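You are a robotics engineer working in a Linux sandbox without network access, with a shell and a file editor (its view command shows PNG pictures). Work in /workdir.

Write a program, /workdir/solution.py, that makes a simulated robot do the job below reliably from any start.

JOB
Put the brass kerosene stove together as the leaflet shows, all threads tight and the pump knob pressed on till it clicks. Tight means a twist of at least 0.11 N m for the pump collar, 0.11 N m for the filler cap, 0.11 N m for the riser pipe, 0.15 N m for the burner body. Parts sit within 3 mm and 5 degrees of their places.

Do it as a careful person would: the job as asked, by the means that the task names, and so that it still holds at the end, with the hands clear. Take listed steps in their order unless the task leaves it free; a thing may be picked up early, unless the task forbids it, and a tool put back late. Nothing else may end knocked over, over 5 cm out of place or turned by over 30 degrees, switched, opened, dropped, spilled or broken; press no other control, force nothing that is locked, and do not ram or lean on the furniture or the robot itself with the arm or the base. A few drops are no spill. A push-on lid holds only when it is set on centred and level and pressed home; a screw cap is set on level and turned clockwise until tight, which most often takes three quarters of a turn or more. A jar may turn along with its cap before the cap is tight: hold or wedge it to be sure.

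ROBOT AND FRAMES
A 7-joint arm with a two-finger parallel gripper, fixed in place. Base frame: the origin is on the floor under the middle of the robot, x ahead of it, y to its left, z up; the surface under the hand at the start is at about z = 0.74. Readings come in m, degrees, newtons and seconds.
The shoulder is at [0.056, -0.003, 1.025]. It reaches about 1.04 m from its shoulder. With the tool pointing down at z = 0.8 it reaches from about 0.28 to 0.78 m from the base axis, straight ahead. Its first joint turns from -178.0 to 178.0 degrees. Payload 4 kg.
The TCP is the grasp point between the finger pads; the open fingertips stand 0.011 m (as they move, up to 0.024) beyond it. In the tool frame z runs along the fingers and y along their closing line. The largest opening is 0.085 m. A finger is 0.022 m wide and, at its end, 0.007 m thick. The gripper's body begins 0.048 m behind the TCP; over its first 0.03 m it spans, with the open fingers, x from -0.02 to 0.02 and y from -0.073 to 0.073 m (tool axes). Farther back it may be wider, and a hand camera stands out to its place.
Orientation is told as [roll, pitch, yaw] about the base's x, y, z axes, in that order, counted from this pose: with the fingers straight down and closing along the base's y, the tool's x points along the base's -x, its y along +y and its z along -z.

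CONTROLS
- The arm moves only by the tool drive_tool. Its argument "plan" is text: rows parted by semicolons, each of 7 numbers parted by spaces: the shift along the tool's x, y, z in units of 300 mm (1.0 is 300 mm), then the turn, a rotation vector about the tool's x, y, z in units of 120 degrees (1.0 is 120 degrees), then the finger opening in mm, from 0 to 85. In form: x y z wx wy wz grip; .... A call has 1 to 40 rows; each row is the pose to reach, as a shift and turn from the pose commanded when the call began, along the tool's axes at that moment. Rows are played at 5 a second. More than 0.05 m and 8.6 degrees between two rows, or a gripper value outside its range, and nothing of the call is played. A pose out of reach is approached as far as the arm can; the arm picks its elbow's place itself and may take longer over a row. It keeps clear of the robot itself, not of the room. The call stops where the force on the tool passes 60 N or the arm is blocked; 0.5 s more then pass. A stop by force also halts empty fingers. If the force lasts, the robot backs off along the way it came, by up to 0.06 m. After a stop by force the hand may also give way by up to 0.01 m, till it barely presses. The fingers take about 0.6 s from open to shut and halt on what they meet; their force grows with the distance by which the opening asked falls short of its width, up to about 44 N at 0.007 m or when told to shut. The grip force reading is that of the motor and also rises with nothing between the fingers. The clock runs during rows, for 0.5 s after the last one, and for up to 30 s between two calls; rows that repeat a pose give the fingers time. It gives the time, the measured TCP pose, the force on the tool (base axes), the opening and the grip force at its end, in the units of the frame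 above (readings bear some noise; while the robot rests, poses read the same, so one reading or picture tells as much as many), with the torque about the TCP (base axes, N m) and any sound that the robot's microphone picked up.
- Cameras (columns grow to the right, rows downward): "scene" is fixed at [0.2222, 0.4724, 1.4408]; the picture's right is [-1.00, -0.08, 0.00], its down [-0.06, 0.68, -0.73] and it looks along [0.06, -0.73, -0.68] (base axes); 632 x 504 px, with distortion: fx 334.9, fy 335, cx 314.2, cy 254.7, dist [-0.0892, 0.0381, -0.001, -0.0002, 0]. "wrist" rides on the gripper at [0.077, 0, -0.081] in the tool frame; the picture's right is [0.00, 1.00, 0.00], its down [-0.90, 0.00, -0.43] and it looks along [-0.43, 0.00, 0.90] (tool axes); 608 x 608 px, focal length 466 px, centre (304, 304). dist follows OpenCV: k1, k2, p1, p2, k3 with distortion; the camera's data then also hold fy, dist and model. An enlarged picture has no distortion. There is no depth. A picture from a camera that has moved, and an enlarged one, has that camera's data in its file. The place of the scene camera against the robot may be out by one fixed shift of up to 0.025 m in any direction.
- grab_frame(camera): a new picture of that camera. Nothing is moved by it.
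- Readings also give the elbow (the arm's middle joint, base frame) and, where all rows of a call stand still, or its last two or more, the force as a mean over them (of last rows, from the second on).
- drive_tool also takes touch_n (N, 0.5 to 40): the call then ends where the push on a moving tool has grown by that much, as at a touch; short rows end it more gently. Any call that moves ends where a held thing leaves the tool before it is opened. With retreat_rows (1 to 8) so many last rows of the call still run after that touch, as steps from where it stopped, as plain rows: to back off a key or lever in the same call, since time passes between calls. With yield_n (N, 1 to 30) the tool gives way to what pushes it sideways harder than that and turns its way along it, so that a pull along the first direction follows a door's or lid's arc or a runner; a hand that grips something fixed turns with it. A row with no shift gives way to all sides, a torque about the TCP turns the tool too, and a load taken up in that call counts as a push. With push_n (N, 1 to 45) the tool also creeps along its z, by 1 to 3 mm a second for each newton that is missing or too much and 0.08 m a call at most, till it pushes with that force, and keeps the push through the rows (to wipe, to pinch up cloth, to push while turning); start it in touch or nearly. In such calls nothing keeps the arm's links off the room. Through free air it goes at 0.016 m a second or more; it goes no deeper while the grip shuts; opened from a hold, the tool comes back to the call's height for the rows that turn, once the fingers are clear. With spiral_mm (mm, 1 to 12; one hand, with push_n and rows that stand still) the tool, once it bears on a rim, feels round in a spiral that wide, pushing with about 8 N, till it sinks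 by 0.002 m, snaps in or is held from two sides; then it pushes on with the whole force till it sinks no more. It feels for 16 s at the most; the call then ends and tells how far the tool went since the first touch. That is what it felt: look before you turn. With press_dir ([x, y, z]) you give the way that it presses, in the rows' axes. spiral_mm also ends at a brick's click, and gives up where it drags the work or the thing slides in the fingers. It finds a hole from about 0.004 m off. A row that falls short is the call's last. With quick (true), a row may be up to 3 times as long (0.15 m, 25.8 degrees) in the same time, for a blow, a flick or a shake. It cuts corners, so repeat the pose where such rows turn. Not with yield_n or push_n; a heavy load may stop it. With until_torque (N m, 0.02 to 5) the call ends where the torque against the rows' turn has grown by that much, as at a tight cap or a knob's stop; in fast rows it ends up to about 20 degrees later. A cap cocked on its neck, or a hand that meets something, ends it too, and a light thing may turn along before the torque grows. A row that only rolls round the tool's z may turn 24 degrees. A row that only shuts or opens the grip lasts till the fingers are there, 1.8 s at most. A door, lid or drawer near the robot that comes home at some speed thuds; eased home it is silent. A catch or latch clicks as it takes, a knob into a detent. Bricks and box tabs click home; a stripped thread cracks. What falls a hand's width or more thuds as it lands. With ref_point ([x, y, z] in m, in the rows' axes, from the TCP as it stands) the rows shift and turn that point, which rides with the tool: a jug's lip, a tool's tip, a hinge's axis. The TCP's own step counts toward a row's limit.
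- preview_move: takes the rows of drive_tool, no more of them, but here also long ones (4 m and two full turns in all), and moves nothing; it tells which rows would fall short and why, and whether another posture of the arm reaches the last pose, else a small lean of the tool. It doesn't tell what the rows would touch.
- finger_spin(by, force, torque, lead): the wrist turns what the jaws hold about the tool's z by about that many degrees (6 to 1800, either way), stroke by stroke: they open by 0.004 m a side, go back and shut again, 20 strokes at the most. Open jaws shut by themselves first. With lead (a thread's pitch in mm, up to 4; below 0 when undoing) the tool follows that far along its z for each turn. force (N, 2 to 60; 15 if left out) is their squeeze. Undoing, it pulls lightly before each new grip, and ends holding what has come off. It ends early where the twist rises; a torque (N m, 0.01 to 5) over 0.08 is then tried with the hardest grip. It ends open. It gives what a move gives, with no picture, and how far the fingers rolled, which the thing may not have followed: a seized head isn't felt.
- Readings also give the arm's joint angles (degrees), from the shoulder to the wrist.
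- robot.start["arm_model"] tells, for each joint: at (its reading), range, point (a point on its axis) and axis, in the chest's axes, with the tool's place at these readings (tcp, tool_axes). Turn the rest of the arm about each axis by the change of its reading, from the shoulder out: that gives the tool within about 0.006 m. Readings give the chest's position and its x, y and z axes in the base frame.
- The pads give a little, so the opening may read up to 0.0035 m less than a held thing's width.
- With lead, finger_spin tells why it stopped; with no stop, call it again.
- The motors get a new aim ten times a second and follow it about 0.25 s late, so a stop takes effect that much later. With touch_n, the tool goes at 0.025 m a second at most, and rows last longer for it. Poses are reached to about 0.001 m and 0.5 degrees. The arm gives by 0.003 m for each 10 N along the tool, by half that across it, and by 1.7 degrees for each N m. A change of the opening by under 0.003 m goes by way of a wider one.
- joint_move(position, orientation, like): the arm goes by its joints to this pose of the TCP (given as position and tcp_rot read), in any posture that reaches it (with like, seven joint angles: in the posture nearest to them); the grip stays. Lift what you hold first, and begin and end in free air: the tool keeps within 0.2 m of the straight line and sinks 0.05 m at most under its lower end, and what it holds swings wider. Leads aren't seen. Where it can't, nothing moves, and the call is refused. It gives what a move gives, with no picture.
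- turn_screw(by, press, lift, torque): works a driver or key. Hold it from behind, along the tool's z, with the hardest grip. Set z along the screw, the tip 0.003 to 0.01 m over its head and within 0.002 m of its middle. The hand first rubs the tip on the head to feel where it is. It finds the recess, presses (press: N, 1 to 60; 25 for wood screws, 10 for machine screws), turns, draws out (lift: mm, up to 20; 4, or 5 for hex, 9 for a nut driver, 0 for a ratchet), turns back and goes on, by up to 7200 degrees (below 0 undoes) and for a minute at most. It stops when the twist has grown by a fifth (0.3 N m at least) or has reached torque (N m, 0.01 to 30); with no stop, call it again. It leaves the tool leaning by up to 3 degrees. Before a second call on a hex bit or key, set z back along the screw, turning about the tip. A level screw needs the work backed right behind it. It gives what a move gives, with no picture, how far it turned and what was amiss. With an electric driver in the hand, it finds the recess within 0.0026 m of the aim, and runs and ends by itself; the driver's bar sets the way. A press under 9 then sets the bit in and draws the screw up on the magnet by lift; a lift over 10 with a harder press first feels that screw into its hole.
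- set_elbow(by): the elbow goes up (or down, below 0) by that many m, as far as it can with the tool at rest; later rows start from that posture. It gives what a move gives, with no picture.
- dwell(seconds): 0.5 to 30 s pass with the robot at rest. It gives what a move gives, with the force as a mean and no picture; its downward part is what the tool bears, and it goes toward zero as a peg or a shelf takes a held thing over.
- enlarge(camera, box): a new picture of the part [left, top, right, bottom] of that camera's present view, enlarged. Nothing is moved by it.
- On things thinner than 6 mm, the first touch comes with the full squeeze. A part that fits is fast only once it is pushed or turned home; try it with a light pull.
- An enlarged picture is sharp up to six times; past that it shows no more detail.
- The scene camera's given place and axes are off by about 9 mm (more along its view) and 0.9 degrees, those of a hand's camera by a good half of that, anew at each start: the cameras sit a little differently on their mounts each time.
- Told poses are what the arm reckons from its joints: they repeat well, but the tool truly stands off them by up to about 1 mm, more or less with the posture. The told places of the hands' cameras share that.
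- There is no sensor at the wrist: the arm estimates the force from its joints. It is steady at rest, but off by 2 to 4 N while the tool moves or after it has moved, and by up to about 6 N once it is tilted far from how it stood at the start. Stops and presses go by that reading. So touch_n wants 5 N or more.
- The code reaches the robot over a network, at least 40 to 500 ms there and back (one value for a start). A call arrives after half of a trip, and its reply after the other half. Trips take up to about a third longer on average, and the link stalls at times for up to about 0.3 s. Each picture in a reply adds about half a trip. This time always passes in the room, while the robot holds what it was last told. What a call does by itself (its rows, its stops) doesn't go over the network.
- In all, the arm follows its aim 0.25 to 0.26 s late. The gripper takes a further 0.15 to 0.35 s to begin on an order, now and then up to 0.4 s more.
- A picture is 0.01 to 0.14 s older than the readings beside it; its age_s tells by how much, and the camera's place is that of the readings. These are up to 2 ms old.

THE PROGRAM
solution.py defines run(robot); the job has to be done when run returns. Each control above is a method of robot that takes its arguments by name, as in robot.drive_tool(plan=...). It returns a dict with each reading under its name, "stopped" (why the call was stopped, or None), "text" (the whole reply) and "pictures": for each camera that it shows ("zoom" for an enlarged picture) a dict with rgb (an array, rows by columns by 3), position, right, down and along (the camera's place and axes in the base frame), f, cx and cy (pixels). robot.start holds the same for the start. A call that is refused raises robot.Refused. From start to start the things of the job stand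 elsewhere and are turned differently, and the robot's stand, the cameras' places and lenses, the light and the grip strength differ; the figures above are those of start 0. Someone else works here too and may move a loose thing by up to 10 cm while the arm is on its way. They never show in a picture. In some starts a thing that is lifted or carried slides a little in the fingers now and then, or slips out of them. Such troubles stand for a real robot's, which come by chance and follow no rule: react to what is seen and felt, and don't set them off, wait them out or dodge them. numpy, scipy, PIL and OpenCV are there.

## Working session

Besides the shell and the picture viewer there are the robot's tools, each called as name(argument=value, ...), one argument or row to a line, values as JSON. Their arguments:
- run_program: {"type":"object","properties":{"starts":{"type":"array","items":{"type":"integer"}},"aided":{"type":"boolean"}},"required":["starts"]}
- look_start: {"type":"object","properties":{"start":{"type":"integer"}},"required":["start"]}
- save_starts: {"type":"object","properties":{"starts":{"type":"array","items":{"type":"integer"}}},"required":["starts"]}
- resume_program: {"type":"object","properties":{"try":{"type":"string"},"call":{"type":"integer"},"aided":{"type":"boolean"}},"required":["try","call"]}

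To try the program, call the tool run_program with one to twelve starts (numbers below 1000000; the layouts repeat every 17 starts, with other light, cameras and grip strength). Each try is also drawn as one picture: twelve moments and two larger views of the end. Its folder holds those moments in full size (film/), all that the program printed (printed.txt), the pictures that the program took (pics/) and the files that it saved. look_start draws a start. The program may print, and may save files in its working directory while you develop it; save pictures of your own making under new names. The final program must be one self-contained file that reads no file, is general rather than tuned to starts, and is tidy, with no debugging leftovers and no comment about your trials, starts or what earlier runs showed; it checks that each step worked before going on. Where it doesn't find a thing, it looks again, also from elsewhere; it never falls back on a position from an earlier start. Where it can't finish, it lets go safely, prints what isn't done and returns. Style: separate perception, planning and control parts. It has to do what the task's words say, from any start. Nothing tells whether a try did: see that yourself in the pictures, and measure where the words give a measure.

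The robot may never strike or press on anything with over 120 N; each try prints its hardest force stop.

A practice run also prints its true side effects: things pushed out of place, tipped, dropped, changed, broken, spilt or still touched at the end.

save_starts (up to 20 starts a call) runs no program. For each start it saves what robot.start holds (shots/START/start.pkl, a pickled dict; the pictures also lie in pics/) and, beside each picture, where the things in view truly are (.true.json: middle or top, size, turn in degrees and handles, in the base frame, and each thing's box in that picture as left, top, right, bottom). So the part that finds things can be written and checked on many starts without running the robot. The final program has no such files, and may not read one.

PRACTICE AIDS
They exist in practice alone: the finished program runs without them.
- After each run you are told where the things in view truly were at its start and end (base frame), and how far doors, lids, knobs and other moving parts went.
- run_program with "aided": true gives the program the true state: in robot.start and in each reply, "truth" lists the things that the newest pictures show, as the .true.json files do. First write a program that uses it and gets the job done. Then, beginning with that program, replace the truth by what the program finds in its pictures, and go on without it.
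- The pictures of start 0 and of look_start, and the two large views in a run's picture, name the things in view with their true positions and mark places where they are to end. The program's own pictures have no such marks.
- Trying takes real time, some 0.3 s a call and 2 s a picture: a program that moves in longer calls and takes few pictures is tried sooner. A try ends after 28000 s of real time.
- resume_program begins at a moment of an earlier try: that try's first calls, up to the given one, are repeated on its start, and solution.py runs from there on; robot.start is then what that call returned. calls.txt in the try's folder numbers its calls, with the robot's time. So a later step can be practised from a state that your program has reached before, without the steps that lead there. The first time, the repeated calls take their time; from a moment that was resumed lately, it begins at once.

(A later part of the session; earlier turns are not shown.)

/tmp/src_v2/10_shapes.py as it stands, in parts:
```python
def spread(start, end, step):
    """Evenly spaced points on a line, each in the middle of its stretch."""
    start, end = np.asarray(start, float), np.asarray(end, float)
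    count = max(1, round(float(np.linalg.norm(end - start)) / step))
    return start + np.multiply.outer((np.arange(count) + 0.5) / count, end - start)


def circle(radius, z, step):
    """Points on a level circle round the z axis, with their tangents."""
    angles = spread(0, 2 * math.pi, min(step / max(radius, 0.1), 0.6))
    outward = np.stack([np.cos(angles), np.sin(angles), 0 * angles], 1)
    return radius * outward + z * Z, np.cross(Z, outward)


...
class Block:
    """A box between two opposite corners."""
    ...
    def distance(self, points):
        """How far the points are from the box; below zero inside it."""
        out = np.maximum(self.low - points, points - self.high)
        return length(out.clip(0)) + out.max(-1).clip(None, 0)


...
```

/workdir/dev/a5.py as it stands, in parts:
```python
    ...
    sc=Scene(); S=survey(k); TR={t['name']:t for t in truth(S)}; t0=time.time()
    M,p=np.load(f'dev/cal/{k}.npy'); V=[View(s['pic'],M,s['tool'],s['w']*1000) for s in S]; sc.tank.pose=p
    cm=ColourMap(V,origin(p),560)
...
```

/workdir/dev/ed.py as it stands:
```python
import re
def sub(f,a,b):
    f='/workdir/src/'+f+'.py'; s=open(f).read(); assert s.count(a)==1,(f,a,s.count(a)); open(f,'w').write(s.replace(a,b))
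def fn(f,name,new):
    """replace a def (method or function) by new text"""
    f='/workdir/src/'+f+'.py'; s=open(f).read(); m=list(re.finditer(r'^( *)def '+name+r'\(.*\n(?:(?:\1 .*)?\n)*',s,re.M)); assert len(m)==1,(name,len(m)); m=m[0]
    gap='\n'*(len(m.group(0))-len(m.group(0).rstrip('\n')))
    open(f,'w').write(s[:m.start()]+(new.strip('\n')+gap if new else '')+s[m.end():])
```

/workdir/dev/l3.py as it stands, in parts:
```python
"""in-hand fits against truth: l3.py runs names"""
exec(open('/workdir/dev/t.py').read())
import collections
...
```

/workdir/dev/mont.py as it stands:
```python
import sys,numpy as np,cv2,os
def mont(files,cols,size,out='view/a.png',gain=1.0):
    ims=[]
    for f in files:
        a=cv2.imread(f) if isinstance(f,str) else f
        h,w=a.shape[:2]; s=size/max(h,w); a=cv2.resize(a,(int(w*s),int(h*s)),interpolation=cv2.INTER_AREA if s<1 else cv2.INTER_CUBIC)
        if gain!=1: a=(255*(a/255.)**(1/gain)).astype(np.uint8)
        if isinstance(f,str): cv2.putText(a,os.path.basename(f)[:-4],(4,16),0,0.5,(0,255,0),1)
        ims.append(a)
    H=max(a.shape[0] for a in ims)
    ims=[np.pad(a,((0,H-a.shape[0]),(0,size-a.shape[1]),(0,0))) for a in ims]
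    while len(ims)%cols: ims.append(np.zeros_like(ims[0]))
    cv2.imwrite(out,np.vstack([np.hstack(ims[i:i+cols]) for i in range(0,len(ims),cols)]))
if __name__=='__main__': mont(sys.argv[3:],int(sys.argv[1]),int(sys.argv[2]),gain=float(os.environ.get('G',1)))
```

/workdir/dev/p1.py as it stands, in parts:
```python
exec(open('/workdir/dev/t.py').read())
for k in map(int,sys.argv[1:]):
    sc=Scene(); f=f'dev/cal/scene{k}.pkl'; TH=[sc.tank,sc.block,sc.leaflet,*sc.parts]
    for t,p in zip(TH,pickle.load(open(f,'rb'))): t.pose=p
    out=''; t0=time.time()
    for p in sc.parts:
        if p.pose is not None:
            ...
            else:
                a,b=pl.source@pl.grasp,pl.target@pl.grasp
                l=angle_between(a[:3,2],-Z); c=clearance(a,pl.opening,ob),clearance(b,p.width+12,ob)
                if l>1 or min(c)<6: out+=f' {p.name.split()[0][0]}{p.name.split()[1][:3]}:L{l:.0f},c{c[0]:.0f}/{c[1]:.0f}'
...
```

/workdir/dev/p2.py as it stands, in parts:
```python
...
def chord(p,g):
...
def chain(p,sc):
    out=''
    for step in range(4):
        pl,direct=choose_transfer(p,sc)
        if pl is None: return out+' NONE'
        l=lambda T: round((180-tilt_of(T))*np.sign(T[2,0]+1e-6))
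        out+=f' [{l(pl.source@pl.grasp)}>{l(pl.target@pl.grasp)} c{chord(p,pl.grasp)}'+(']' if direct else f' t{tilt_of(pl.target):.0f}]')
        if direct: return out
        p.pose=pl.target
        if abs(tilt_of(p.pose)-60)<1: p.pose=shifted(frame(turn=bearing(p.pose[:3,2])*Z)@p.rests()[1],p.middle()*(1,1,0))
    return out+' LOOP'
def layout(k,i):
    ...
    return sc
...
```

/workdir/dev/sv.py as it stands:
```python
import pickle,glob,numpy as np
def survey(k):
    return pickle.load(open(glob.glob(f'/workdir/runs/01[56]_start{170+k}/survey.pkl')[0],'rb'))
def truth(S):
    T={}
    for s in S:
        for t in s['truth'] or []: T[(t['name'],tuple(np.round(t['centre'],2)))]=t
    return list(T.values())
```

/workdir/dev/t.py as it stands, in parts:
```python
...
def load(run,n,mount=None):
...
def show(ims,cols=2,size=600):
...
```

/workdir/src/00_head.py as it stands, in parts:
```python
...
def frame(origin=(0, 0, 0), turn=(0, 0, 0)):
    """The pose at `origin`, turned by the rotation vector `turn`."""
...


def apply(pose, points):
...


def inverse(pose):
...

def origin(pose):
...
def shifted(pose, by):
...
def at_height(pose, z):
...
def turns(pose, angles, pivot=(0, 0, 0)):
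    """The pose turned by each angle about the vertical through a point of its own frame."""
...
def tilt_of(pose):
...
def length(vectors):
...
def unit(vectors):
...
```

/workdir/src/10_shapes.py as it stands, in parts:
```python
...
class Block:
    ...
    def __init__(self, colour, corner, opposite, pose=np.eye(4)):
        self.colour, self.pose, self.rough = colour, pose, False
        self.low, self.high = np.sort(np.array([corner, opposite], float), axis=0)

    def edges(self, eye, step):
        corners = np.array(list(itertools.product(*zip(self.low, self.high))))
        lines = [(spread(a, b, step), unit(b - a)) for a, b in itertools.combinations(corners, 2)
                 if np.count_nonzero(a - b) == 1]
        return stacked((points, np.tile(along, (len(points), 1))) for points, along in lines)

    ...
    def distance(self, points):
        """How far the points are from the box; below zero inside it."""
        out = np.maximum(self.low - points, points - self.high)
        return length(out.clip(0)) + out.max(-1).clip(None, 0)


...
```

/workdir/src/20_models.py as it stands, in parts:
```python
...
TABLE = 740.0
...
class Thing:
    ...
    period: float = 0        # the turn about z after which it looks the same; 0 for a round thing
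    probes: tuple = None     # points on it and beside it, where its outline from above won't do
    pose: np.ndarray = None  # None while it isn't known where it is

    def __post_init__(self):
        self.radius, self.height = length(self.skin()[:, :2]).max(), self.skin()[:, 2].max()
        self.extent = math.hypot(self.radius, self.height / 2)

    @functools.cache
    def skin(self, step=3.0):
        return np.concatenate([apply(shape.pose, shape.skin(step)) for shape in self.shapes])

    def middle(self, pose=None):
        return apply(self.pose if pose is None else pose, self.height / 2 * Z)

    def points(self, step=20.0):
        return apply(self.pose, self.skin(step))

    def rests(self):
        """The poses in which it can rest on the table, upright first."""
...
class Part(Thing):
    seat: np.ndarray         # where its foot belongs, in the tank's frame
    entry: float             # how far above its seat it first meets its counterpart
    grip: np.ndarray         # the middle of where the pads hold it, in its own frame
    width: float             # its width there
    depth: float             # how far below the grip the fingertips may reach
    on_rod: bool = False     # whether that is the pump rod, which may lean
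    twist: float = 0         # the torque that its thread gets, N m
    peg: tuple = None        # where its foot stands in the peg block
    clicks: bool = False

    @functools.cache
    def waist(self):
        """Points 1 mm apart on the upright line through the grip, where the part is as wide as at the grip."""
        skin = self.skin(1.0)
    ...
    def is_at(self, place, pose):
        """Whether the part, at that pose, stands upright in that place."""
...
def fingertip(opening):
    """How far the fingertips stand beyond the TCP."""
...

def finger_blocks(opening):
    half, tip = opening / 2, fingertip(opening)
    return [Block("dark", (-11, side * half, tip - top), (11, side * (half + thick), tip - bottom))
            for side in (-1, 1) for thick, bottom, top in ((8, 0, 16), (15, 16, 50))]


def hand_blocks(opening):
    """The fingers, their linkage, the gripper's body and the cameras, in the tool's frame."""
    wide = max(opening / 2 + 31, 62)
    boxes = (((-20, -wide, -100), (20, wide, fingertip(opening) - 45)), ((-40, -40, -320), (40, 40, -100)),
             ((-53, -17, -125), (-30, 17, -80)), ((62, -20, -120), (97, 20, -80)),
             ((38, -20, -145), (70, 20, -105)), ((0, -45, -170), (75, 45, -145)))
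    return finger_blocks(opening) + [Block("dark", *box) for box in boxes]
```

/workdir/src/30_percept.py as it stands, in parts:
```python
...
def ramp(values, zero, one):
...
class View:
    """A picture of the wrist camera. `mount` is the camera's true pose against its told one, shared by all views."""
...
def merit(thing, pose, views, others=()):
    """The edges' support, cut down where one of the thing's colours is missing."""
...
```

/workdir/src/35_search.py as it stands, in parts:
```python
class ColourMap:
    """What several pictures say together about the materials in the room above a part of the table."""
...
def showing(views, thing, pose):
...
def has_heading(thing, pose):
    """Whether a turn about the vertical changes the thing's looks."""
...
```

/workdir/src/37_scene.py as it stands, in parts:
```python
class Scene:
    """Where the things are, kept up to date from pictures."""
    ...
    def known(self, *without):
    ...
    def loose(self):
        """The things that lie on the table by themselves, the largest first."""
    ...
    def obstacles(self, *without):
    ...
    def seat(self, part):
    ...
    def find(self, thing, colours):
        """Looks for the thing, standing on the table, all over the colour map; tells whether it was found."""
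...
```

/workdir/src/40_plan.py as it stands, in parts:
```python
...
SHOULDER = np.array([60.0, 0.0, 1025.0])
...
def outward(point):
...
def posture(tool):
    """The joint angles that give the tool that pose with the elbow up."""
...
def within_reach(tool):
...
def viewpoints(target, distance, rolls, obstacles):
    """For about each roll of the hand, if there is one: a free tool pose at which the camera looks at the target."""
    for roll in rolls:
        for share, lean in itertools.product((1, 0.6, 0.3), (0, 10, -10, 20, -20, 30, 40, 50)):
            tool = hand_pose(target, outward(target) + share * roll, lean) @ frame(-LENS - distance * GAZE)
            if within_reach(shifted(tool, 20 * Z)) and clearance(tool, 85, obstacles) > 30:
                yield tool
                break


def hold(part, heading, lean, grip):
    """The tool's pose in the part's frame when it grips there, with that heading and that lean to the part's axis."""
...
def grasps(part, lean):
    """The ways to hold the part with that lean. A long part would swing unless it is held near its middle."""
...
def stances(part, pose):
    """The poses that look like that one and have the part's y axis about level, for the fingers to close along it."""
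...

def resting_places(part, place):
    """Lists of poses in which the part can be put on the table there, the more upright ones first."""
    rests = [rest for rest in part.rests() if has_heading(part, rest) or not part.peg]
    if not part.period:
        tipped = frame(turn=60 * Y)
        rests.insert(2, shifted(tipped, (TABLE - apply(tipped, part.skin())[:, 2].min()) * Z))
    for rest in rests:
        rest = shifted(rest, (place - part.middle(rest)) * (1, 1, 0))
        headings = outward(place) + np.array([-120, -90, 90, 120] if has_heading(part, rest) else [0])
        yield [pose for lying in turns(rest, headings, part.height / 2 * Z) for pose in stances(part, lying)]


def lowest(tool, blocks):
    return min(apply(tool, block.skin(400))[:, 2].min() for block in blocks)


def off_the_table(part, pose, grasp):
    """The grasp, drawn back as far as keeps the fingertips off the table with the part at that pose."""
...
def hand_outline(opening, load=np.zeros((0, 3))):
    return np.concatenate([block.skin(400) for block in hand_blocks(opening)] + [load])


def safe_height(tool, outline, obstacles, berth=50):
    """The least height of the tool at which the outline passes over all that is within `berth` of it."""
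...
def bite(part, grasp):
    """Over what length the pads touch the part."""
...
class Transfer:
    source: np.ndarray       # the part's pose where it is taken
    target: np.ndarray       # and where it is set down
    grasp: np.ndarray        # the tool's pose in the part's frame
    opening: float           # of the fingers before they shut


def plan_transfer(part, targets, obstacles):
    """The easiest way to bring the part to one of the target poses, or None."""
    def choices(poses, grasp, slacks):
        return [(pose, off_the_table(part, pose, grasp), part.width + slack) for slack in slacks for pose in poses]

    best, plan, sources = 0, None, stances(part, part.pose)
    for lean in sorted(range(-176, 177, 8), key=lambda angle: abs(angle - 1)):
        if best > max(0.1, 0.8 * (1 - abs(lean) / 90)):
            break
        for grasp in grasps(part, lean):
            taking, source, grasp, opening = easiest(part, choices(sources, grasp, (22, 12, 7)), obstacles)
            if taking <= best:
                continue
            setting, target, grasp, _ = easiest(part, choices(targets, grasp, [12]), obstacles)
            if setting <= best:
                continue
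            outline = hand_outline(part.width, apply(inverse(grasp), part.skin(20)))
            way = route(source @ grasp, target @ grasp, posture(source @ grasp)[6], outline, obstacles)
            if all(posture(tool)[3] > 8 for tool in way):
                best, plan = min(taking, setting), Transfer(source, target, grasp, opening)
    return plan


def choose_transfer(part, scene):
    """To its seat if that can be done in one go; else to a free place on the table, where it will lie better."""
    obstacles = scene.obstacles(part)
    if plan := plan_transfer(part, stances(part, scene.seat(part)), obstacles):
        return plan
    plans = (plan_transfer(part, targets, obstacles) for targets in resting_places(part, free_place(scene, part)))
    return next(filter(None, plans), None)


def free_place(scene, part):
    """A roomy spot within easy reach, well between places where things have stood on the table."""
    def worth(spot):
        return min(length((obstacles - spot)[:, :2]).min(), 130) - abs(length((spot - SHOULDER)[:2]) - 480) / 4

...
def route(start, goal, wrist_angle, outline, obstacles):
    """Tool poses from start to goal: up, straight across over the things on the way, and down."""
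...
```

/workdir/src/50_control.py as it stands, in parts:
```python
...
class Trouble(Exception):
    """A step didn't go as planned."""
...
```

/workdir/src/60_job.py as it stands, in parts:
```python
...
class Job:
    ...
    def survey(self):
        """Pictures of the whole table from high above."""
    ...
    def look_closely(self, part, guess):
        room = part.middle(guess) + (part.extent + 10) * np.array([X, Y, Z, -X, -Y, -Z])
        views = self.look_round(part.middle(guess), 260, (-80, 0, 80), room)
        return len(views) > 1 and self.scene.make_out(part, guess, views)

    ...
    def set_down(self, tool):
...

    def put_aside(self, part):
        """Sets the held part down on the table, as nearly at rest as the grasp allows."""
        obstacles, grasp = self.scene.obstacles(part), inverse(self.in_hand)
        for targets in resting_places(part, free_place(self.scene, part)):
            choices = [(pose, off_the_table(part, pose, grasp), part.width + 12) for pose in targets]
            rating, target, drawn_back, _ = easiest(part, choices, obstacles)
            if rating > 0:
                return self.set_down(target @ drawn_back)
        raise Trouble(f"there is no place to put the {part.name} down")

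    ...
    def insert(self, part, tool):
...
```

```bash
cd /workdir && export OMP_NUM_THREADS=1 && cat > dev/a6.py <<'EOF'
exec(open('/workdir/dev/t.py').read())
for k in map(int,sys.argv[1:]):
    sc=Scene(); S=survey(k); TR={t['name']:t for t in truth(S)}; t0=time.time()
    M,p=np.load(f'dev/cal/{k}.npy'); V=[View(s['pic'],M,s['tool'],s['w']*1000) for s in S]; sc.tank.pose=p
    cm=ColourMap(V,origin(p),560); out=''
    for t in sc.loose():
        if not sc.find(t,cm): out+=f' {t.name}:MISSING'; continue
        e=length((t.middle()-np.array(TR[t.name]['centre'])*1000)[:2]); m=merit(t,t.pose,showing(V,t,t.pose),sc.known(t))
        if e>(25 if t.period in(120,360) else 3) or m<.52: out+=f' {t.name}:e{e:.0f},m{m:.2f}'
    e=length((sc.rod.middle()-np.array(TR['pump rod']['centre'])*1000)[:2]) if sc.rod.pose is not None else 99
    print(k,out,'FLIP'*int(e>5),round(time.time()-t0),flush=True)
EOF
(timeout 570 python3 dev/a6.py $(seq 0 16) > /tmp/a.txt 2>&1 &  (timeout 300 python3 dev/p1.py $(seq 0 16);  timeout 250 python3 dev/l3.py 25) > /tmp/b.txt 2>&1; wait); cat /tmp/a.txt /tmp/b.txt
```

```text
0   37
1   70
2   14
3   22
Traceback (most recent call last):
  File "/workdir/dev/a6.py", line 8, in <module>
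    e=length((t.middle()-np.array(TR[t.name]['centre'])*1000)[:2]); m=merit(t,t.pose,showing(V,t,t.pose),sc.known(t))
                                  ~~^^^^^^^^
KeyError: 'leaflet'
0 tank r 269  bthi:L8,c83/4 109
1 tank r 492  bthi:L0,c71/4 prin:L24,c99/26 45
2 tank r 514  bbod:L16,c54/9 bthi:L0,c70/4 pkno:L16,c99/11 prin:L24,c85/26 39
3 tank r 447  bthi:L0,c46/4 pkno:L8,c51/11 37
4 tank r 541  bthi:L24,c30/4 prin:L8,c83/22 30
025_start0 157 burner body True foot d [-1.3  -0.68  2.1 ] err [-1.86 -0.88  1.99] tilt 0.1/0 0.44
025_start13 93 pump rod True foot d [ 1.49  1.13 -1.59] err [ 0.87  0.81 -2.49] tilt 0.7/0 0.66
025_start3 274 stove leg True foot d [ 0.76  0.12 -2.05] err [ 0.28 -1.51 -2.45] tilt 0.4/0 0.45
025_start4 454 stove leg True foot d [ 1.16  0.95 -1.  ] err [ 0.96  0.8  -0.6 ] tilt 0.3/0 0.44
025_start4 465 stove leg True foot d [ 2.77 -0.35 -2.05] err [ 0.07  1.44 -0.41] tilt 2.4/2 0.41
025_start5 154 burner body True foot d [-0.66 -0.8   0.98] err [-0.2  -1.48  0.98] tilt 0.4/2 0.48
025_start5 253 stove leg True foot d [ 0.81 -0.96 -1.96] err [ 2.14 -1.59 -1.86] tilt 0.2/0 0.62
filler cap     6 mean [-0.59  0.01  0.05  0.37  0.78  0.27] sd [0.38 1.19 0.24] min 0.73
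riser pipe     6 mean [ 0.22  0.07 -0.27  0.56  0.66  0.8 ] sd [0.46 1.17 0.63] min 0.58
pump rod       6 mean [-0.48  0.16  0.22  0.39  0.67  1.1 ] sd [0.87 0.96 1.25] min 0.61
pump collar    6 mean [-0.35 -0.23 -0.1   0.37  0.78  0.28] sd [0.72 1.15 0.37] min 0.69
spirit cup     6 mean [-0.3  -0.25  0.3   0.28  0.51  7.01] sd [0.74 0.68 0.48] min 0.47
burner body    6 mean [-0.74  0.08  1.23  0.63  0.5   4.31] sd [0.82 1.1  0.47] min 0.44
burner thimble 6 mean [-0.5  -0.1  -0.16  0.51  0.75  0.28] sd [0.66 0.93 0.26] min 0.71
flame cap      6 mean [-0.61 -0.1   0.24  0.36  0.75  0.22] sd [0.46 0.9  0.33] min 0.68
wind shield    6 mean [-0.34  0.11  0.26  0.32  0.66  3.96] sd [0.66 0.89 0.39] min 0.61
pump knob      6 mean [-0.53 -0.15 -0.02  0.25  0.75  0.28] sd [0.88 0.93 0.36] min 0.65
stove leg      21 mean [ 0.05  0.07 -0.25  0.36  0.57  1.41] sd [0.96 0.99 1.17] min 0.41
pan ring       5 mean [0.   0.   0.   0.16 0.71 1.55] sd [0. 0. 0.] min 0.66
```

```bash
cd /workdir && export OMP_NUM_THREADS=1 && sed -i "s/        e=length((t.middle()-np.array(TR\[t.name\]/        if t.name not in TR: continue\n&/" dev/a6.py && (timeout 570 python3 dev/a6.py $(seq 4 16) > /tmp/a.txt 2>&1 & python3 -m cProfile -s cumtime dev/p1.py 2 | head -32 | cut -c1-130; wait); cat /tmp/a.txt; uptime
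```

```text
2 tank r 514  bbod:L16,c54/9 bthi:L0,c70/4 pkno:L16,c99/11 prin:L24,c85/26 41
         16414195 function calls (16380340 primitive calls) in 41.619 seconds

   Ordered by: cumulative time

   ncalls  tottime  percall  cumtime  percall filename:lineno(function)
    516/1    0.044    0.000   41.621   41.621 {built-in method builtins.exec}
        1    0.001    0.001   41.621   41.621 p1.py:1(<module>)
       14    0.003    0.000   40.650    2.904 <string>:1134(plan_transfer)
27432/9752    0.018    0.000   35.449    0.004 {built-in method builtins.max}
       70    0.000    0.000   35.445    0.506 <string>:1121(easiest)
     4753    0.018    0.000   35.436    0.007 <string>:1123(<genexpr>)
     4683    0.131    0.000   35.418    0.008 <string>:1108(ease)
    36668    0.062    0.000   25.375    0.001 {built-in method builtins.min}
     8244    0.031    0.000   22.886    0.003 <string>:1117(<genexpr>)
     5524    1.052    0.000   22.834    0.004 <string>:1017(clearance)
    60764    0.084    0.000   18.762    0.000 <string>:1020(<genexpr>)
    55240    2.944    0.000   18.504    0.000 <string>:206(distance)
   418594   16.898    0.000   16.898    0.000 {method 'reduce' of 'numpy.ufunc' objects}
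    58309    0.040    0.000    9.871    0.000 {method 'max' of 'numpy.ndarray' objects}
    58309    0.026    0.000    9.831    0.000 _methods.py:41(_amax)
    82656    1.406    0.000    8.975    0.000 <string>:201(skin)
   123961    0.152    0.000    8.313    0.000 <string>:81(length)
   127612    1.348    0.000    8.159    0.000 _linalg.py:2623(norm)
     7524    0.010    0.000    6.585    0.001 <string>:1077(lowest)
    62034    0.112    0.000    6.551    0.000 <string>:1078(<genexpr>)
       70    0.012    0.000    4.864    0.069 <string>:1136(choices)
     4683    0.060    0.000    4.853    0.001 <string>:1081(off_the_table)
    82656    0.665    0.000    3.814    0.000 _function_base_impl.py:5134(meshgrid)
    10494    0.901    0.000    3.704    0.000 <string>:992(posture)
     2813    0.057    0.000    3.280    0.001 <string>:1089(hand_outline)
    82656    0.326    0.000    2.676    0.000 _stride_tricks_impl.py:481(broadcast_arrays)
4  burner thimble:e3,m0.51  14
5   12
6   13
7   17
8  peg block:e3,m0.81 wind shield:e3,m0.79 spirit cup:e4,m0.73 burner body:e4,m0.76 flame cap:e4,m0.72 filler cap:e4,m0.78 pump collar:e3,m0.84 pump knob:e4,m0.75  15
9  peg block:e5,m0.70 wind shield:e4,m0.73 spirit cup:e7,m0.66 burner body:e7,m0.61 flame cap:e6,m0.56 filler cap:e9,m0.62 pump collar:e6,m0.64 pump knob:e8,m0.66 burner thimble:e7,m0.59  16
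10   16
11   16
12   15
13   15
14   16
15   16
16  flame cap:e2,m0.52  15
 18:19:25 up  5:09,  0 users,  load average: 1.04, 1.11, 1.03
```

```bash
cd /workdir && export OMP_NUM_THREADS=1 && cat > /tmp/e.py <<'EOF'
import sys; sys.path.append('/workdir/dev')
from ed import *
sub('10_shapes','''        self.low, self.high = np.sort(np.array([corner, opposite], float), axis=0)
''','''        self.low, self.high = np.sort(np.array([corner, opposite], float), axis=0)
        self.corners = np.array(list(itertools.product(*zip(self.low, self.high))))
''')
sub('10_shapes','''        corners = np.array(list(itertools.product(*zip(self.low, self.high))))
        lines = [(spread(a, b, step), unit(b - a)) for a, b in itertools.combinations(corners, 2)''','''        lines = [(spread(a, b, step), unit(b - a)) for a, b in itertools.combinations(self.corners, 2)''')
sub('10_shapes','''        out = np.maximum(self.low - points, points - self.high)
''','''        out = np.asfortranarray(np.maximum(self.low - points, points - self.high))
''')
fn('40_plan','clearance','''
def clearance(tool, opening, obstacles, enough):
    """The least gap between the hand and the obstacle points, up to what is enough."""
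    local = (obstacles - origin(tool)) @ tool[:3, :3]
    local = local[(local[:, 2] < fingertip(opening) + enough) & (np.abs(local[:, 1]) < 75 + enough)
                  & (np.abs(local[:, 0] - 22) < 75 + enough)]
    return min(block.distance(local).min(initial=enough) for block in hand_blocks(opening))
''')
sub('40_plan','clearance(tool, 85, obstacles) > 30','clearance(tool, 85, obstacles, 30) >= 30')
sub('40_plan','apply(tool, block.skin(400))','apply(tool, block.corners)')
sub('40_plan','[block.skin(400) for block','[block.corners for block')
sub('20_models','def finger_blocks(','@functools.cache\ndef finger_blocks(')
sub('20_models','def hand_blocks(','@functools.cache\ndef hand_blocks(')
fn('40_plan','ease','''
def comfort(part, pose, grasp, opening):
    """How well a grasp of the part at that pose suits the fingers and the arm, from 0 to 1."""
    tool, firm = pose @ grasp, ramp(bite(part, grasp), 2, min(9, len(part.waist())))
    lean = 180 - tilt_of(tool)
    if lean > 68 or not firm or not within_reach(tool) or lowest(tool, hand_blocks(opening)[4:]) < TABLE + 8:
        return 0
    slack = ramp(opening - part.width, -2, 14)
    return firm * slack * (1 - abs(posture(tool)[6]) / 400) * (1 - lean / 75) * (1 - abs(tool[2, 1]))


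def room(part, pose, grasp, opening, obstacles):
    """How freely the hand gets there from above, from 0 to 1."""
    tool, outline = pose @ grasp, hand_outline(opening, apply(inverse(grasp), part.skin(20)))
    gap = min(clearance(shifted(tool, rise * Z), opening, obstacles, 8) for rise in (0, 25))
    above = max(safe_height(tool, outline, obstacles), tool[2, 3] + part.entry + 35)
    return ramp(gap, 1, 8) * within_reach(at_height(tool, above))
''')
fn('40_plan','easiest','''
def easiest(part, choices, obstacles, to_beat=0):
    """The best of the (pose, grasp, opening) choices, with its ease in front; None if none is better than that."""
    best = None
    for ease, choice in sorted(((comfort(part, *choice), choice) for choice in choices), key=lambda rated: -rated[0]):
        if ease > to_beat and (ease := ease * room(part, *choice, obstacles)) > to_beat:
            to_beat, best = ease, (ease, *choice)
    return best


def choices_for(part, poses, grasp, slacks=(12,)):
    drawn_back = [(pose, off_the_table(part, pose, grasp)) for pose in poses]
    return [(*choice, part.width + slack) for slack in slacks for choice in drawn_back]
''')
fn('40_plan','plan_transfer','''
def plan_transfer(part, targets, obstacles):
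    """The easiest way to bring the part to one of the target poses, or None."""
    best, plan, sources = 0, None, stances(part, part.pose)
    for lean in sorted(range(-176, 177, 8), key=lambda angle: abs(angle - 1)):
        if best > max(0.1, 0.7 * (1 - abs(lean) / 90)):
            break
        for grasp in grasps(part, lean):
            taking = easiest(part, choices_for(part, sources, grasp, (22, 12, 7)), obstacles, best)
            setting = taking and easiest(part, choices_for(part, targets, taking[2]), obstacles, best)
            if not setting:
                continue
            (_, source, _, opening), (_, target, grasp, _) = taking, setting
            outline = hand_outline(part.width, apply(inverse(grasp), part.skin(20)))
            way = route(source @ grasp, target @ grasp, posture(source @ grasp)[6], outline, obstacles)
            if all(posture(tool)[3] > 8 for tool in way):
                best, plan = min(taking[0], setting[0]), Transfer(source, target, grasp, opening)
    return plan
''')
fn('60_job','put_aside','''
    def put_aside(self, part):
        """Sets the held part down on the table, as nearly at rest as the grasp allows."""
        for targets in resting_places(part, free_place(self.scene, part)):
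            if best := easiest(part, choices_for(part, targets, inverse(self.in_hand)), self.scene.obstacles(part)):
                return self.set_down(best[1] @ best[2])
        raise Trouble(f"there is no place to put the {part.name} down")
''')
sub('60_job','''        room = part.middle(guess)''','''        bounds = part.middle(guess)''')
sub('60_job','(-80, 0, 80), room)','(-80, 0, 80), bounds)')
s=open('dev/p1.py').read().replace("pl.opening,ob)","pl.opening,ob,99)").replace("p.width+12,ob)","p.width+12,ob,99)"); open('dev/p1.py','w').write(s)
s=open('dev/p2.py').read().replace("pl,direct=choose_transfer(p,sc)","pl=choose_transfer(p,sc); direct=pl and p.is_at(sc.seat(p),pl.target)"); open('dev/p2.py','w').write(s)
EOF
python3 /tmp/e.py; (timeout 570 python3 dev/p2.py 0 3 4 5 8 9 12 > /tmp/a.txt 2>&1 &  timeout 570 python3 dev/p1.py $(seq 0 16) > /tmp/b.txt 2>&1; wait); cat /tmp/a.txt /tmp/b.txt
```

```text
0 burner thimble t180 gap62 r343  [-44>46 c11 t90] [50>-40 c7] 3s
0 burner body t90 gap69 r458  [39>-56 c5] 0s
0 pump collar t180 gap35 r392  [-44>46 c5 t91] [43>-48 c7] 4s
0 spirit cup t78 gap57 r384  [30>-48 c5] 0s
0 flame cap t180 gap23 r338  [-20>-20 c10 t180] [60>-30 c10 t90] [43>-48 c8] 13s
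3 riser pipe t90 gap43 r343  [-28>64 c6] 1s
3 flame cap t90 gap10 r464  [32>-64 c6] 1s
3 filler cap t91 gap15 r413  [-21>-19 c6 t91] [43>-48 c7] 1s
3 pump rod t92 gap51 r331  [30>-64 c3] 1s
3 stove leg t90 gap30 r534  [-10>-2 c15 t90] [42>-48 c8] 2s
4 pump knob t135 gap35 r514  [7>63 c8 t73] [33>-40 c8] 3s
4 stove leg t90 gap43 r650  [-10>-10 c22 t90] [50>-40 c8] 2s
4 burner thimble t180 gap9 r645  [-20>-20 c12 t180] [60>-30 c13 t90] [58>-32 c7] 15s
4 stove leg t90 gap15 r501  NONE 2s
4 stove leg t90 gap26 r596  [-10>-2 c15 t90] [42>-48 c8] 2s
5 pump knob t73 gap116 r507  [-25>48 c8] 0s
5 wind shield t180 gap22 r417  [-44>46 c12 t90] [-27>-18 c7 t90] [-50>40 c10] 5s
5 burner thimble t180 gap12 r469  [52>-38 c12 t90] [34>-56 c10] 6s
5 stove leg t90 gap5 r573  [10>2 c14 t90] [34>-56 c8] 2s
5 filler cap t91 gap49 r462  [15>11 c9 t91] [35>-56 c7] 1s
8 burner thimble t180 gap29 r456  [-44>46 c11 t90] [50>-40 c7] 3s
8 stove leg t90 gap42 r238  [-26>64 c9] 0s
8 stove leg t90 gap20 r337  NONE 1s
8 pump rod t92 gap8 r271  [11>4 c21 t92] [-12>-12 c22 t92] [-12>-12 c22 t92] [-12>-12 c22 t92] LOOP 1s
8 pump collar t180 gap38 r574  [52>-37 c6 t91] [29>-64 c7] 2s
9 pump collar t91 gap7 r415  [29>-64 c7] 0s
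9 wind shield t180 gap15 r270  [-28>62 c15 t90] [-50>40 c10] 2s
9 riser pipe t90 gap26 r223  [32>-64 c4] 0s
9 stove leg t90 gap9 r390  [-10>-10 c22 t90] [42>-48 c8] 1s
9 stove leg t90 gap38 r236  [-42>-42 c8 t90] [34>-56 c8] 1s
12 stove leg t90 gap3 r501  [-10>-2 c14 t90] [34>-56 c8] 1s
12 pump rod t92 gap5 r504  [-16>-12 c9 t92] [44>-48 c10] 1s
12 stove leg t90 gap17 r488  NONE 1s
12 filler cap t91 gap37 r505  [-27>-19 c4 t91] [43>-48 c7] 1s
12 burner body t66 gap12 r559  [20>-48 c7] 0s
0 tank r 269  bthi:L8,c83/4 3
1 tank r 492  bthi:L0,c71/4 prin:L24,c99/26 3
2 tank r 514  bbod:L16,c54/9 bthi:L0,c70/4 pkno:L16,c99/11 prin:L24,c85/26 3
3 tank r 447  bthi:L0,c46/4 pkno:L8,c51/11 3
4 tank r 541  bthi:L24,c30/4 prin:L8,c83/22 3
5 tank r 513  bthi:L0,c16/4 prin:L32,c63/28 3
6 tank r 439  bthi:L8,c25/4 prin:L16,c99/18 3
7 tank r 467  bthi:L8,c86/4 prin:L8,c99/22 3
8 tank r 387  bthi:L0,c57/4 prin:L16,c99/18 3
9 tank r 320  bthi:L0,c12/4 wshi:L16,c13/13 3
10 tank r 451  bthi:L0,c48/4 sleg:L8,c9/40 prin:L8,c99/19 3
11 tank r 408  bthi:L8,c64/4 fcap:L8,c28/8 pkno:L8,c22/8 3
12 tank r 506  bbod:L16,c99/9 bthi:L0,c46/4 fcap:L8,c21/8 prin:L40,c99/24 3
13 tank r 655  bthi:L0,c38/4 sleg:L8,c9/29 sleg:L16,c10/40 sleg:L24,c97/35 prin:L8,c99/19 5
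14 tank r 479  fcap:L8,c47/10 scup:L8,c27/10 bthi:L0,c97/4 prin:L32,c99/28 3
15 tank r 445  bthi:L0,c93/4 pkno:L8,c69/8 prin:L8,c99/22 3
16 tank r 494  bthi:L0,c99/4 prin:L16,c99/18 3
```

```bash
cd /workdir && export OMP_NUM_THREADS=1 && cat > /tmp/e.py <<'EOF'
import sys; sys.path.append('/workdir/dev')
from ed import *
fn('40_plan','grasps','''
def grasps(part, lean):
    """The ways to hold the part with that lean. In the pads' corners, a long part swings unless held by its middle."""
    if part.height > 100 and abs(lean) > 28:
        shares = (0.58, 0.7, 0.42) + (0.85, 0.25, 0.1) * (abs(abs(lean) - 90) < 15)
        return [hold(part, 0, lean, share * part.height * Z) for share in shares]
    return [hold(part, heading, lean, part.grip) for heading in ((0, 180) if part.period else (0,))]
''')
EOF
python3 /tmp/e.py; cat > dev/p3.py <<'EOF'
"""from the free place, lying: can each part reach its seat? also the best tank-side lean range"""
__name__='x'; exec(open('/workdir/dev/p2.py').read().split("if __name__")[0])
for k in map(int,sys.argv[1:]):
    out=''
    for i in range(13):
        sc=layout(k,i); p=sc.parts[i]; place=free_place(sc,p); ob=sc.obstacles(p); res=''
        rest=p.rests()[1]; rest=shifted(rest,(place-p.middle(rest))*(1,1,0))
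        for h in (-150,-120,-90,-60,60,90,120,150,180):
            p.pose=turns(rest,[outward(place)+h],p.height/2*Z)[0]; pl=plan_transfer(p,stances(p,sc.seat(p)),ob)
            res+='.' if pl is None else str(min(9,chord(p,pl.grasp)))
        if any(c in '.34' for c in res[1:3]+res[5:7]): out+=f' {p.name}:{res}'
    print(k,'place r',round(length((place-SHOULDER)[:2])),'room',round(length((ob-place)[:,:2]).min()),out,flush=True)
EOF
(timeout 570 python3 dev/p3.py $(seq 0 8) > /tmp/a.txt 2>&1 &  timeout 570 python3 dev/p3.py $(seq 9 16) > /tmp/b.txt 2>&1; wait); cat /tmp/a.txt /tmp/b.txt
```

```text
0 place r 480 room 135 
1 place r 482 room 129  pump rod:39993.93.
2 place r 590 room 156  pump rod:99993.3..
3 place r 476 room 151  pump rod:99993939.
4 place r 532 room 124  pump rod:.3...93.3
5 place r 518 room 167  pump rod:99993.99. wind shield:99999.898
6 place r 479 room 142 
7 place r 478 room 186 
8 place r 482 room 110  pump rod:.9.9939..
9 place r 487 room 156  burner thimble:74855847.
10 place r 479 room 177  filler cap:77.77777. riser pipe:68468886. pump rod:.3.3999.. pump collar:74.75777.
11 place r 480 room 218 
12 place r 484 room 124  pump rod:99993..9.
13 place r 481 room 161 
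14 place r 526 room 130  pump rod:999999393
15 place r 493 room 130  pump rod:9993393.3
16 place r 476 room 149  pump rod:.333.....
```

```bash
cd /workdir && export OMP_NUM_THREADS=1 && cat > /tmp/e.py <<'EOF'
import sys; sys.path.append('/workdir/dev')
from ed import *
fn('40_plan','grasps','''
def grasps(part, lean):
    """The ways to hold the part with that lean. In the pads' corners, a long part swings unless held by its middle."""
    if part.period or abs(lean) < 28:
        return [hold(part, heading, lean, part.grip) for heading in ((0, 180) if part.period else (0,))]
    if part.height > 100:
        shares = (0.58, 0.7, 0.42) + (0.85, 0.25, 0.1) * (abs(abs(lean) - 90) < 15)
        return [hold(part, 0, lean, share * part.height * Z) for share in shares]
    return [hold(part, 0, lean, part.grip - lower * Z) for lower in (0, 8 if part.slim else 4)]
''')
fn('40_plan','resting_places','''
def resting_places(part, place):
    """Lists of poses in which the part can be put on the table there, the more upright ones first."""
    rests = [rest for rest in part.rests() if has_heading(part, rest) or not part.peg]
    if not part.period:
        tipped = frame(turn=60 * Y)
        rests.insert(2, shifted(tipped, (TABLE - apply(tipped, part.skin())[:, 2].min()) * Z))
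    for rest in rests:
        headings = range(0, part.period or 360, 20) if has_heading(part, rest) else [0]
        yield turns(shifted(rest, (place - part.middle(rest)) * (1, 1, 0)), headings, part.height / 2 * Z)
''')
fn('40_plan','choices_for','''
def choices_for(part, poses, grasp, slacks=(12,)):
    drawn_back = [(stance, off_the_table(part, stance, grasp)) for pose in poses for stance in stances(part, pose)]
    return [(*choice, part.width + slack) for slack in slacks for choice in drawn_back]
''')
sub('40_plan','''    opening: float           # of the fingers before they shut
''','''    opening: float           # of the fingers before they shut
    ease: float
''')
fn('40_plan','plan_transfer','''
def plan_transfer(part, start, targets, obstacles):
    """The easiest way to bring the part from that pose to one of the target poses, or None."""
    best, plan = 0, None
    for lean in sorted(range(-176, 177, 8), key=lambda angle: abs(angle - 1)):
        if best > max(0.15, 0.7 * (1 - abs(lean) / 90)):
            break
        for grasp in grasps(part, lean):
            taking = easiest(part, choices_for(part, [start], grasp, (22, 12, 7)), obstacles, best)
            setting = taking and easiest(part, choices_for(part, targets, taking[2]), obstacles, best)
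            if not setting:
                continue
            (_, source, _, opening), (_, target, grasp, _) = taking, setting
            outline = hand_outline(part.width, apply(inverse(grasp), part.skin(20)))
            way = route(source @ grasp, target @ grasp, posture(source @ grasp)[6], outline, obstacles)
            if all(posture(tool)[3] > 8 for tool in way):
                best = min(taking[0], setting[0])
                plan = Transfer(source, target, grasp, opening, best)
    return plan
''')
fn('40_plan','choose_transfer','''
def choose_transfer(part, scene):
    """To its seat if that can be done in one go; else to a free place on the table, where it will lie better."""
    obstacles, seat = scene.obstacles(part), scene.seat(part)
    if plan := plan_transfer(part, part.pose, [seat], obstacles):
        return plan
    for rests in resting_places(part, free_place(scene, part)):
        onward = [getattr(plan_transfer(part, rest, [seat], obstacles), "ease", 0) for rest in rests]
        handy = [rest for rest, ease in zip(rests, onward) if ease >= 0.6 * max(onward)]
        if plan := plan_transfer(part, part.pose, handy, obstacles):
            return plan
    return None
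''')
for f in ('dev/p1.py','dev/p3.py'):
    s=open(f).read().replace("plan_transfer(p,stances(p,sc.seat(p)),ob)","plan_transfer(p,p.pose,[sc.seat(p)],ob)"); open(f,'w').write(s)
EOF
python3 /tmp/e.py; (timeout 570 python3 dev/p2.py 4 8 12 16 10 13 > /tmp/a.txt 2>&1 &  timeout 570 python3 dev/p2.py real 1 2 6 7 10 11 > /tmp/b.txt 2>&1; wait); cat /tmp/a.txt; grep -E "NONE|LOOP| c[0-5][] ]" /tmp/b.txt; wc -l /tmp/b.txt
```

```text
4 pump knob t135 gap35 r514  [7>63 c5 t73] [33>-40 c8] 8s
4 stove leg t90 gap43 r650  [-10>-10 c22 t90] [-34>56 c8] 15s
4 burner thimble t180 gap9 r645  [20>20 c11 t180] [52>-38 c12 t90] [58>-32 c7] 52s
4 stove leg t90 gap15 r501  NONE 12s
4 stove leg t90 gap26 r596  [-10>-2 c15 t90] [42>-48 c8] 8s
8 burner thimble t180 gap29 r456  [-44>46 c11 t90] [50>-40 c7] 15s
8 stove leg t90 gap42 r238  [-26>64 c9] 0s
8 stove leg t90 gap20 r337  [-10>-2 c15 t90] [-42>48 c8] 7s
8 pump rod t92 gap8 r271  [11>4 c21 t92] [44>-48 c10] 8s
8 pump collar t180 gap38 r574  [-44>45 c6 t91] [35>-56 c9] 10s
12 stove leg t90 gap3 r501  [-10>-2 c15 t90] [-42>48 c8] 7s
12 pump rod t92 gap5 r504  [-22>-20 c5 t92] [-44>48 c10] 7s
12 stove leg t90 gap17 r488  [-12>-6 c5 t90] [-42>48 c8] 9s
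12 filler cap t91 gap37 r505  [-33>64 c5] 1s
12 burner body t66 gap12 r559  [20>-48 c7] 0s
16 stove leg t90 gap16 r555  NONE 10s
16 stove leg t90 gap8 r463  [-10>-2 c15 t90] [-42>48 c8] 8s
16 burner body t145 gap105 r449  [-49>30 c7 t66] [-42>24 c7] 4s
16 pump knob t135 gap15 r585  [14>-1 c5 t135] [-35>31 c8 t73] [-41>32 c8] 23s
16 spirit cup t78 gap72 r537  [38>-40 c5] 0s
10 stove leg t90 gap5 r483  [-26>-26 c9 t90] [42>-48 c7] 9s
10 pump knob t135 gap30 r496  [-28>39 c8 t73] [-41>32 c8] 4s
10 burner thimble t180 gap86 r492  [52>-38 c12 t90] [-42>48 c8] 16s
10 pump rod t92 gap9 r516  NONE 12s
10 stove leg t90 gap22 r524  [-10>-10 c22 t90] [-42>48 c8] 6s
13 pump knob t180 gap138 r516  [60>-47 c7 t73] [-41>32 c8] 6s
13 stove leg t90 gap4 r689  NONE 10s
13 wind shield t90 gap36 r498  [-50>40 c10] 0s
13 stove leg t90 gap10 r678  NONE 10s
13 filler cap t91 gap21 r653  [-11>-11 c9 t91] [-43>48 c9] 6s
1 4 spirit cup t1 z77 gap1 r455  [8>8 c5] 1s
1 5 burner body t143 z21 gap9 r585  [-22>-15 c4 t145] [-47>38 c7 t66] [26>-40 c7] 31s
1 7 flame cap t10 z96 gap0 r480  NONE 30s
6 4 spirit cup t77 z24 gap2 r364  [-21>56 c5] 1s
7 13 pan ring t10 z83 gap0 r481  NONE 1s
11 0 filler cap t90 z15 gap27 r379  [-39>56 c4] 1s
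11 1 riser pipe t89 z12 gap23 r501  [31>-64 c5] 0s
11 11 stove leg t90 z5 gap27 r285  [-14>-10 c5 t90] [42>-48 c8] 9s
11 9 pump knob t180 z14 gap73 r278  [-44>63 c5 t73] [33>-40 c8] 7s
43 /tmp/b.txt
```

```bash
cd /workdir && export OMP_NUM_THREADS=1 && cat > dev/p4.py <<'EOF'
"""how many random rests can't be grasped at all; draws them"""
__name__='x'; exec(open('/workdir/dev/p2.py').read().split("if __name__")[0])
I=[]; n=0; bad=0; idx=eval(sys.argv[1])
for k in range(17):
    rng=np.random.default_rng(k)
    for i in idx:
        sc=layout(k,i); p=sc.parts[i]; a=origin(p.pose); R=p.rests()[1:]; R=R[:1] if p.peg else R; ob=sc.obstacles(p); tree=KDTree(ob[:,:2])
        while 1:
            c=a+rng.random()*(origin(sc.tank.pose)-a)+rng.normal(0,40,3); p.pose=shifted(frame(turn=rng.random()*360*Z)@R[rng.integers(len(R))],c*(1,1,0))
            d=tree.query(p.points(3)[:,:2])[0].min()
            if d>3: break
        ok=any(easiest(p,choices_for(p,[p.pose],g,(22,12,7)),ob) for l in sorted(range(-176,177,8),key=lambda l:abs(abs(l)-tilt_of(p.pose))) for g in grasps(p,l)); n+=1
        if not ok:
            bad+=1; im=np.full((400,400,3),255,np.uint8); m=p.middle()
            for q in ob[np.argsort(ob[:,2])]: h=int(np.clip((q[2]-740)*1.5,0,255)); cv2.circle(im,(int(200-(q[1]-m[1])),int(200-(q[0]-m[0]))),3,(255-h,120,h),-1)
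            for q in p.points(3): cv2.circle(im,(int(200-(q[1]-m[1])),int(200-(q[0]-m[0]))),1,(0,0,0),-1)
            cv2.putText(im,f'{k}:{i} t{tilt_of(p.pose):.0f} r{length((m-SHOULDER)[:2]):.0f}',(5,25),0,.8,(0,0,0),2); I.append(im)
print(bad,n); show(I[:15],5,260)
EOF
python3 dev/p4.py "[2,10,11,12]"
```

```text
12 68
```

View /workdir/view/a.png

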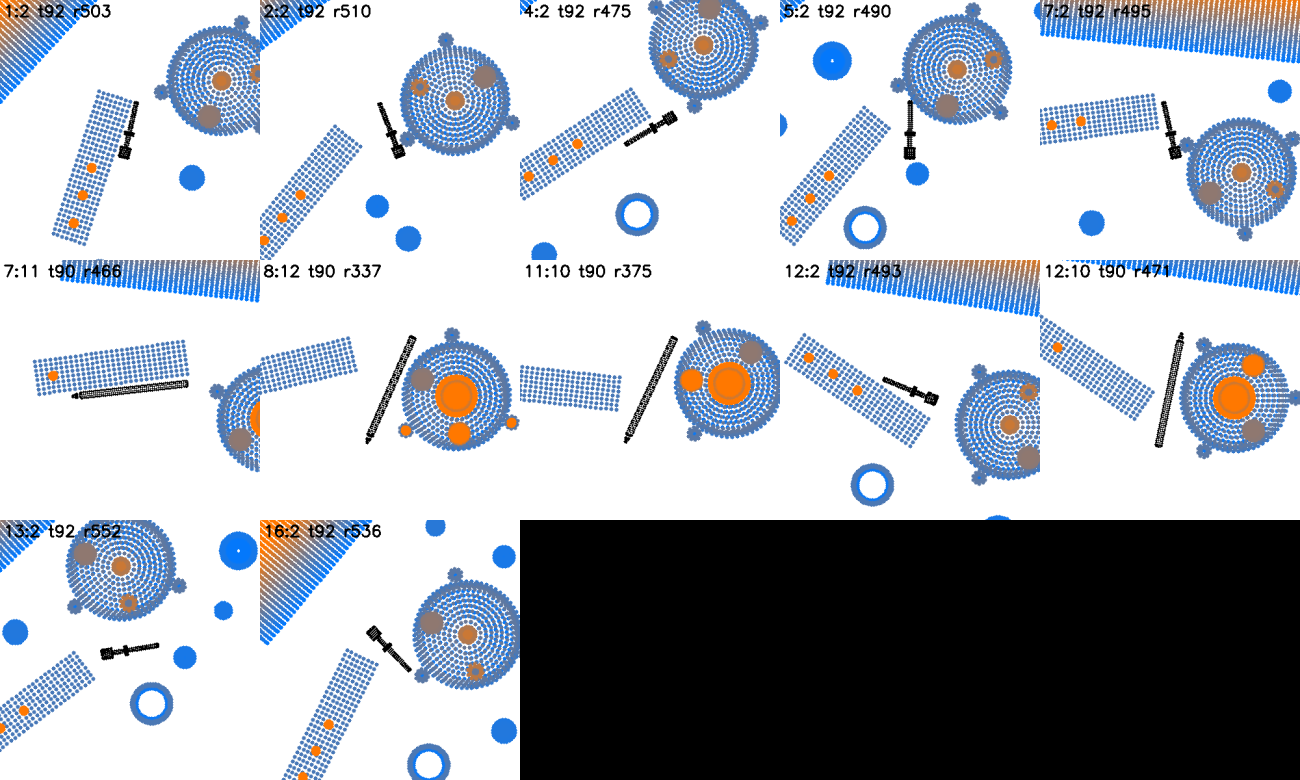

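```bash
cd /workdir && export OMP_NUM_THREADS=1 && cat > /tmp/e.py <<'EOF'
import sys; sys.path.append('/workdir/dev')
from ed import *
fn('20_models','hand_blocks','''
def hand_blocks(opening):
    """The fingers, their linkage, the gripper's body and the cameras, in the tool's frame."""
    widest = max(opening / 2 + 31, 65)
    steps = [(min(opening / 2 + out, widest), fingertip(opening) - back) for out, back in ((35, 45), (43, 57), (65, 71))]
    boxes = (*(((-20, -wide, -100), (20, wide, front)) for wide, front in steps), ((-40, -40, -320), (40, 40, -100)),
             ((-53, -17, -125), (-30, 17, -80)), ((62, -20, -120), (97, 20, -80)),
             ((38, -20, -145), (70, 20, -105)), ((0, -45, -170), (75, 45, -145)))
    return finger_blocks(opening) + [Block("dark", *box) for box in boxes]
''')
fn('40_plan','grasps','''
def grasps(part, lean):
    """The ways to hold the part with that lean. In the pads' corners, a long part swings unless held by its middle."""
    if part.period or abs(lean) < 28:
        return [hold(part, heading, lean, part.grip) for heading in ((0, 180) if part.period else (0,))]
    if part.height > 100:
        shares = (0.58, 0.7, 0.42) + (0.87, 0.25, 0.07) * (abs(abs(lean) - 90) < 20)
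        return [hold(part, 0, lean, share * part.height * Z) for share in shares]
    return [hold(part, 0, lean, part.grip - lower * Z) for lower in ((0, 8, 21) if part.slim else (0, 4))]
''')
EOF
python3 /tmp/e.py; python3 dev/p4.py "[2,10,11,12]" & (sleep 20; python3 dev/p4.py "[0,1,3,4,5,6,7,8,9]"); wait
```

```text
8 68
8 153
```

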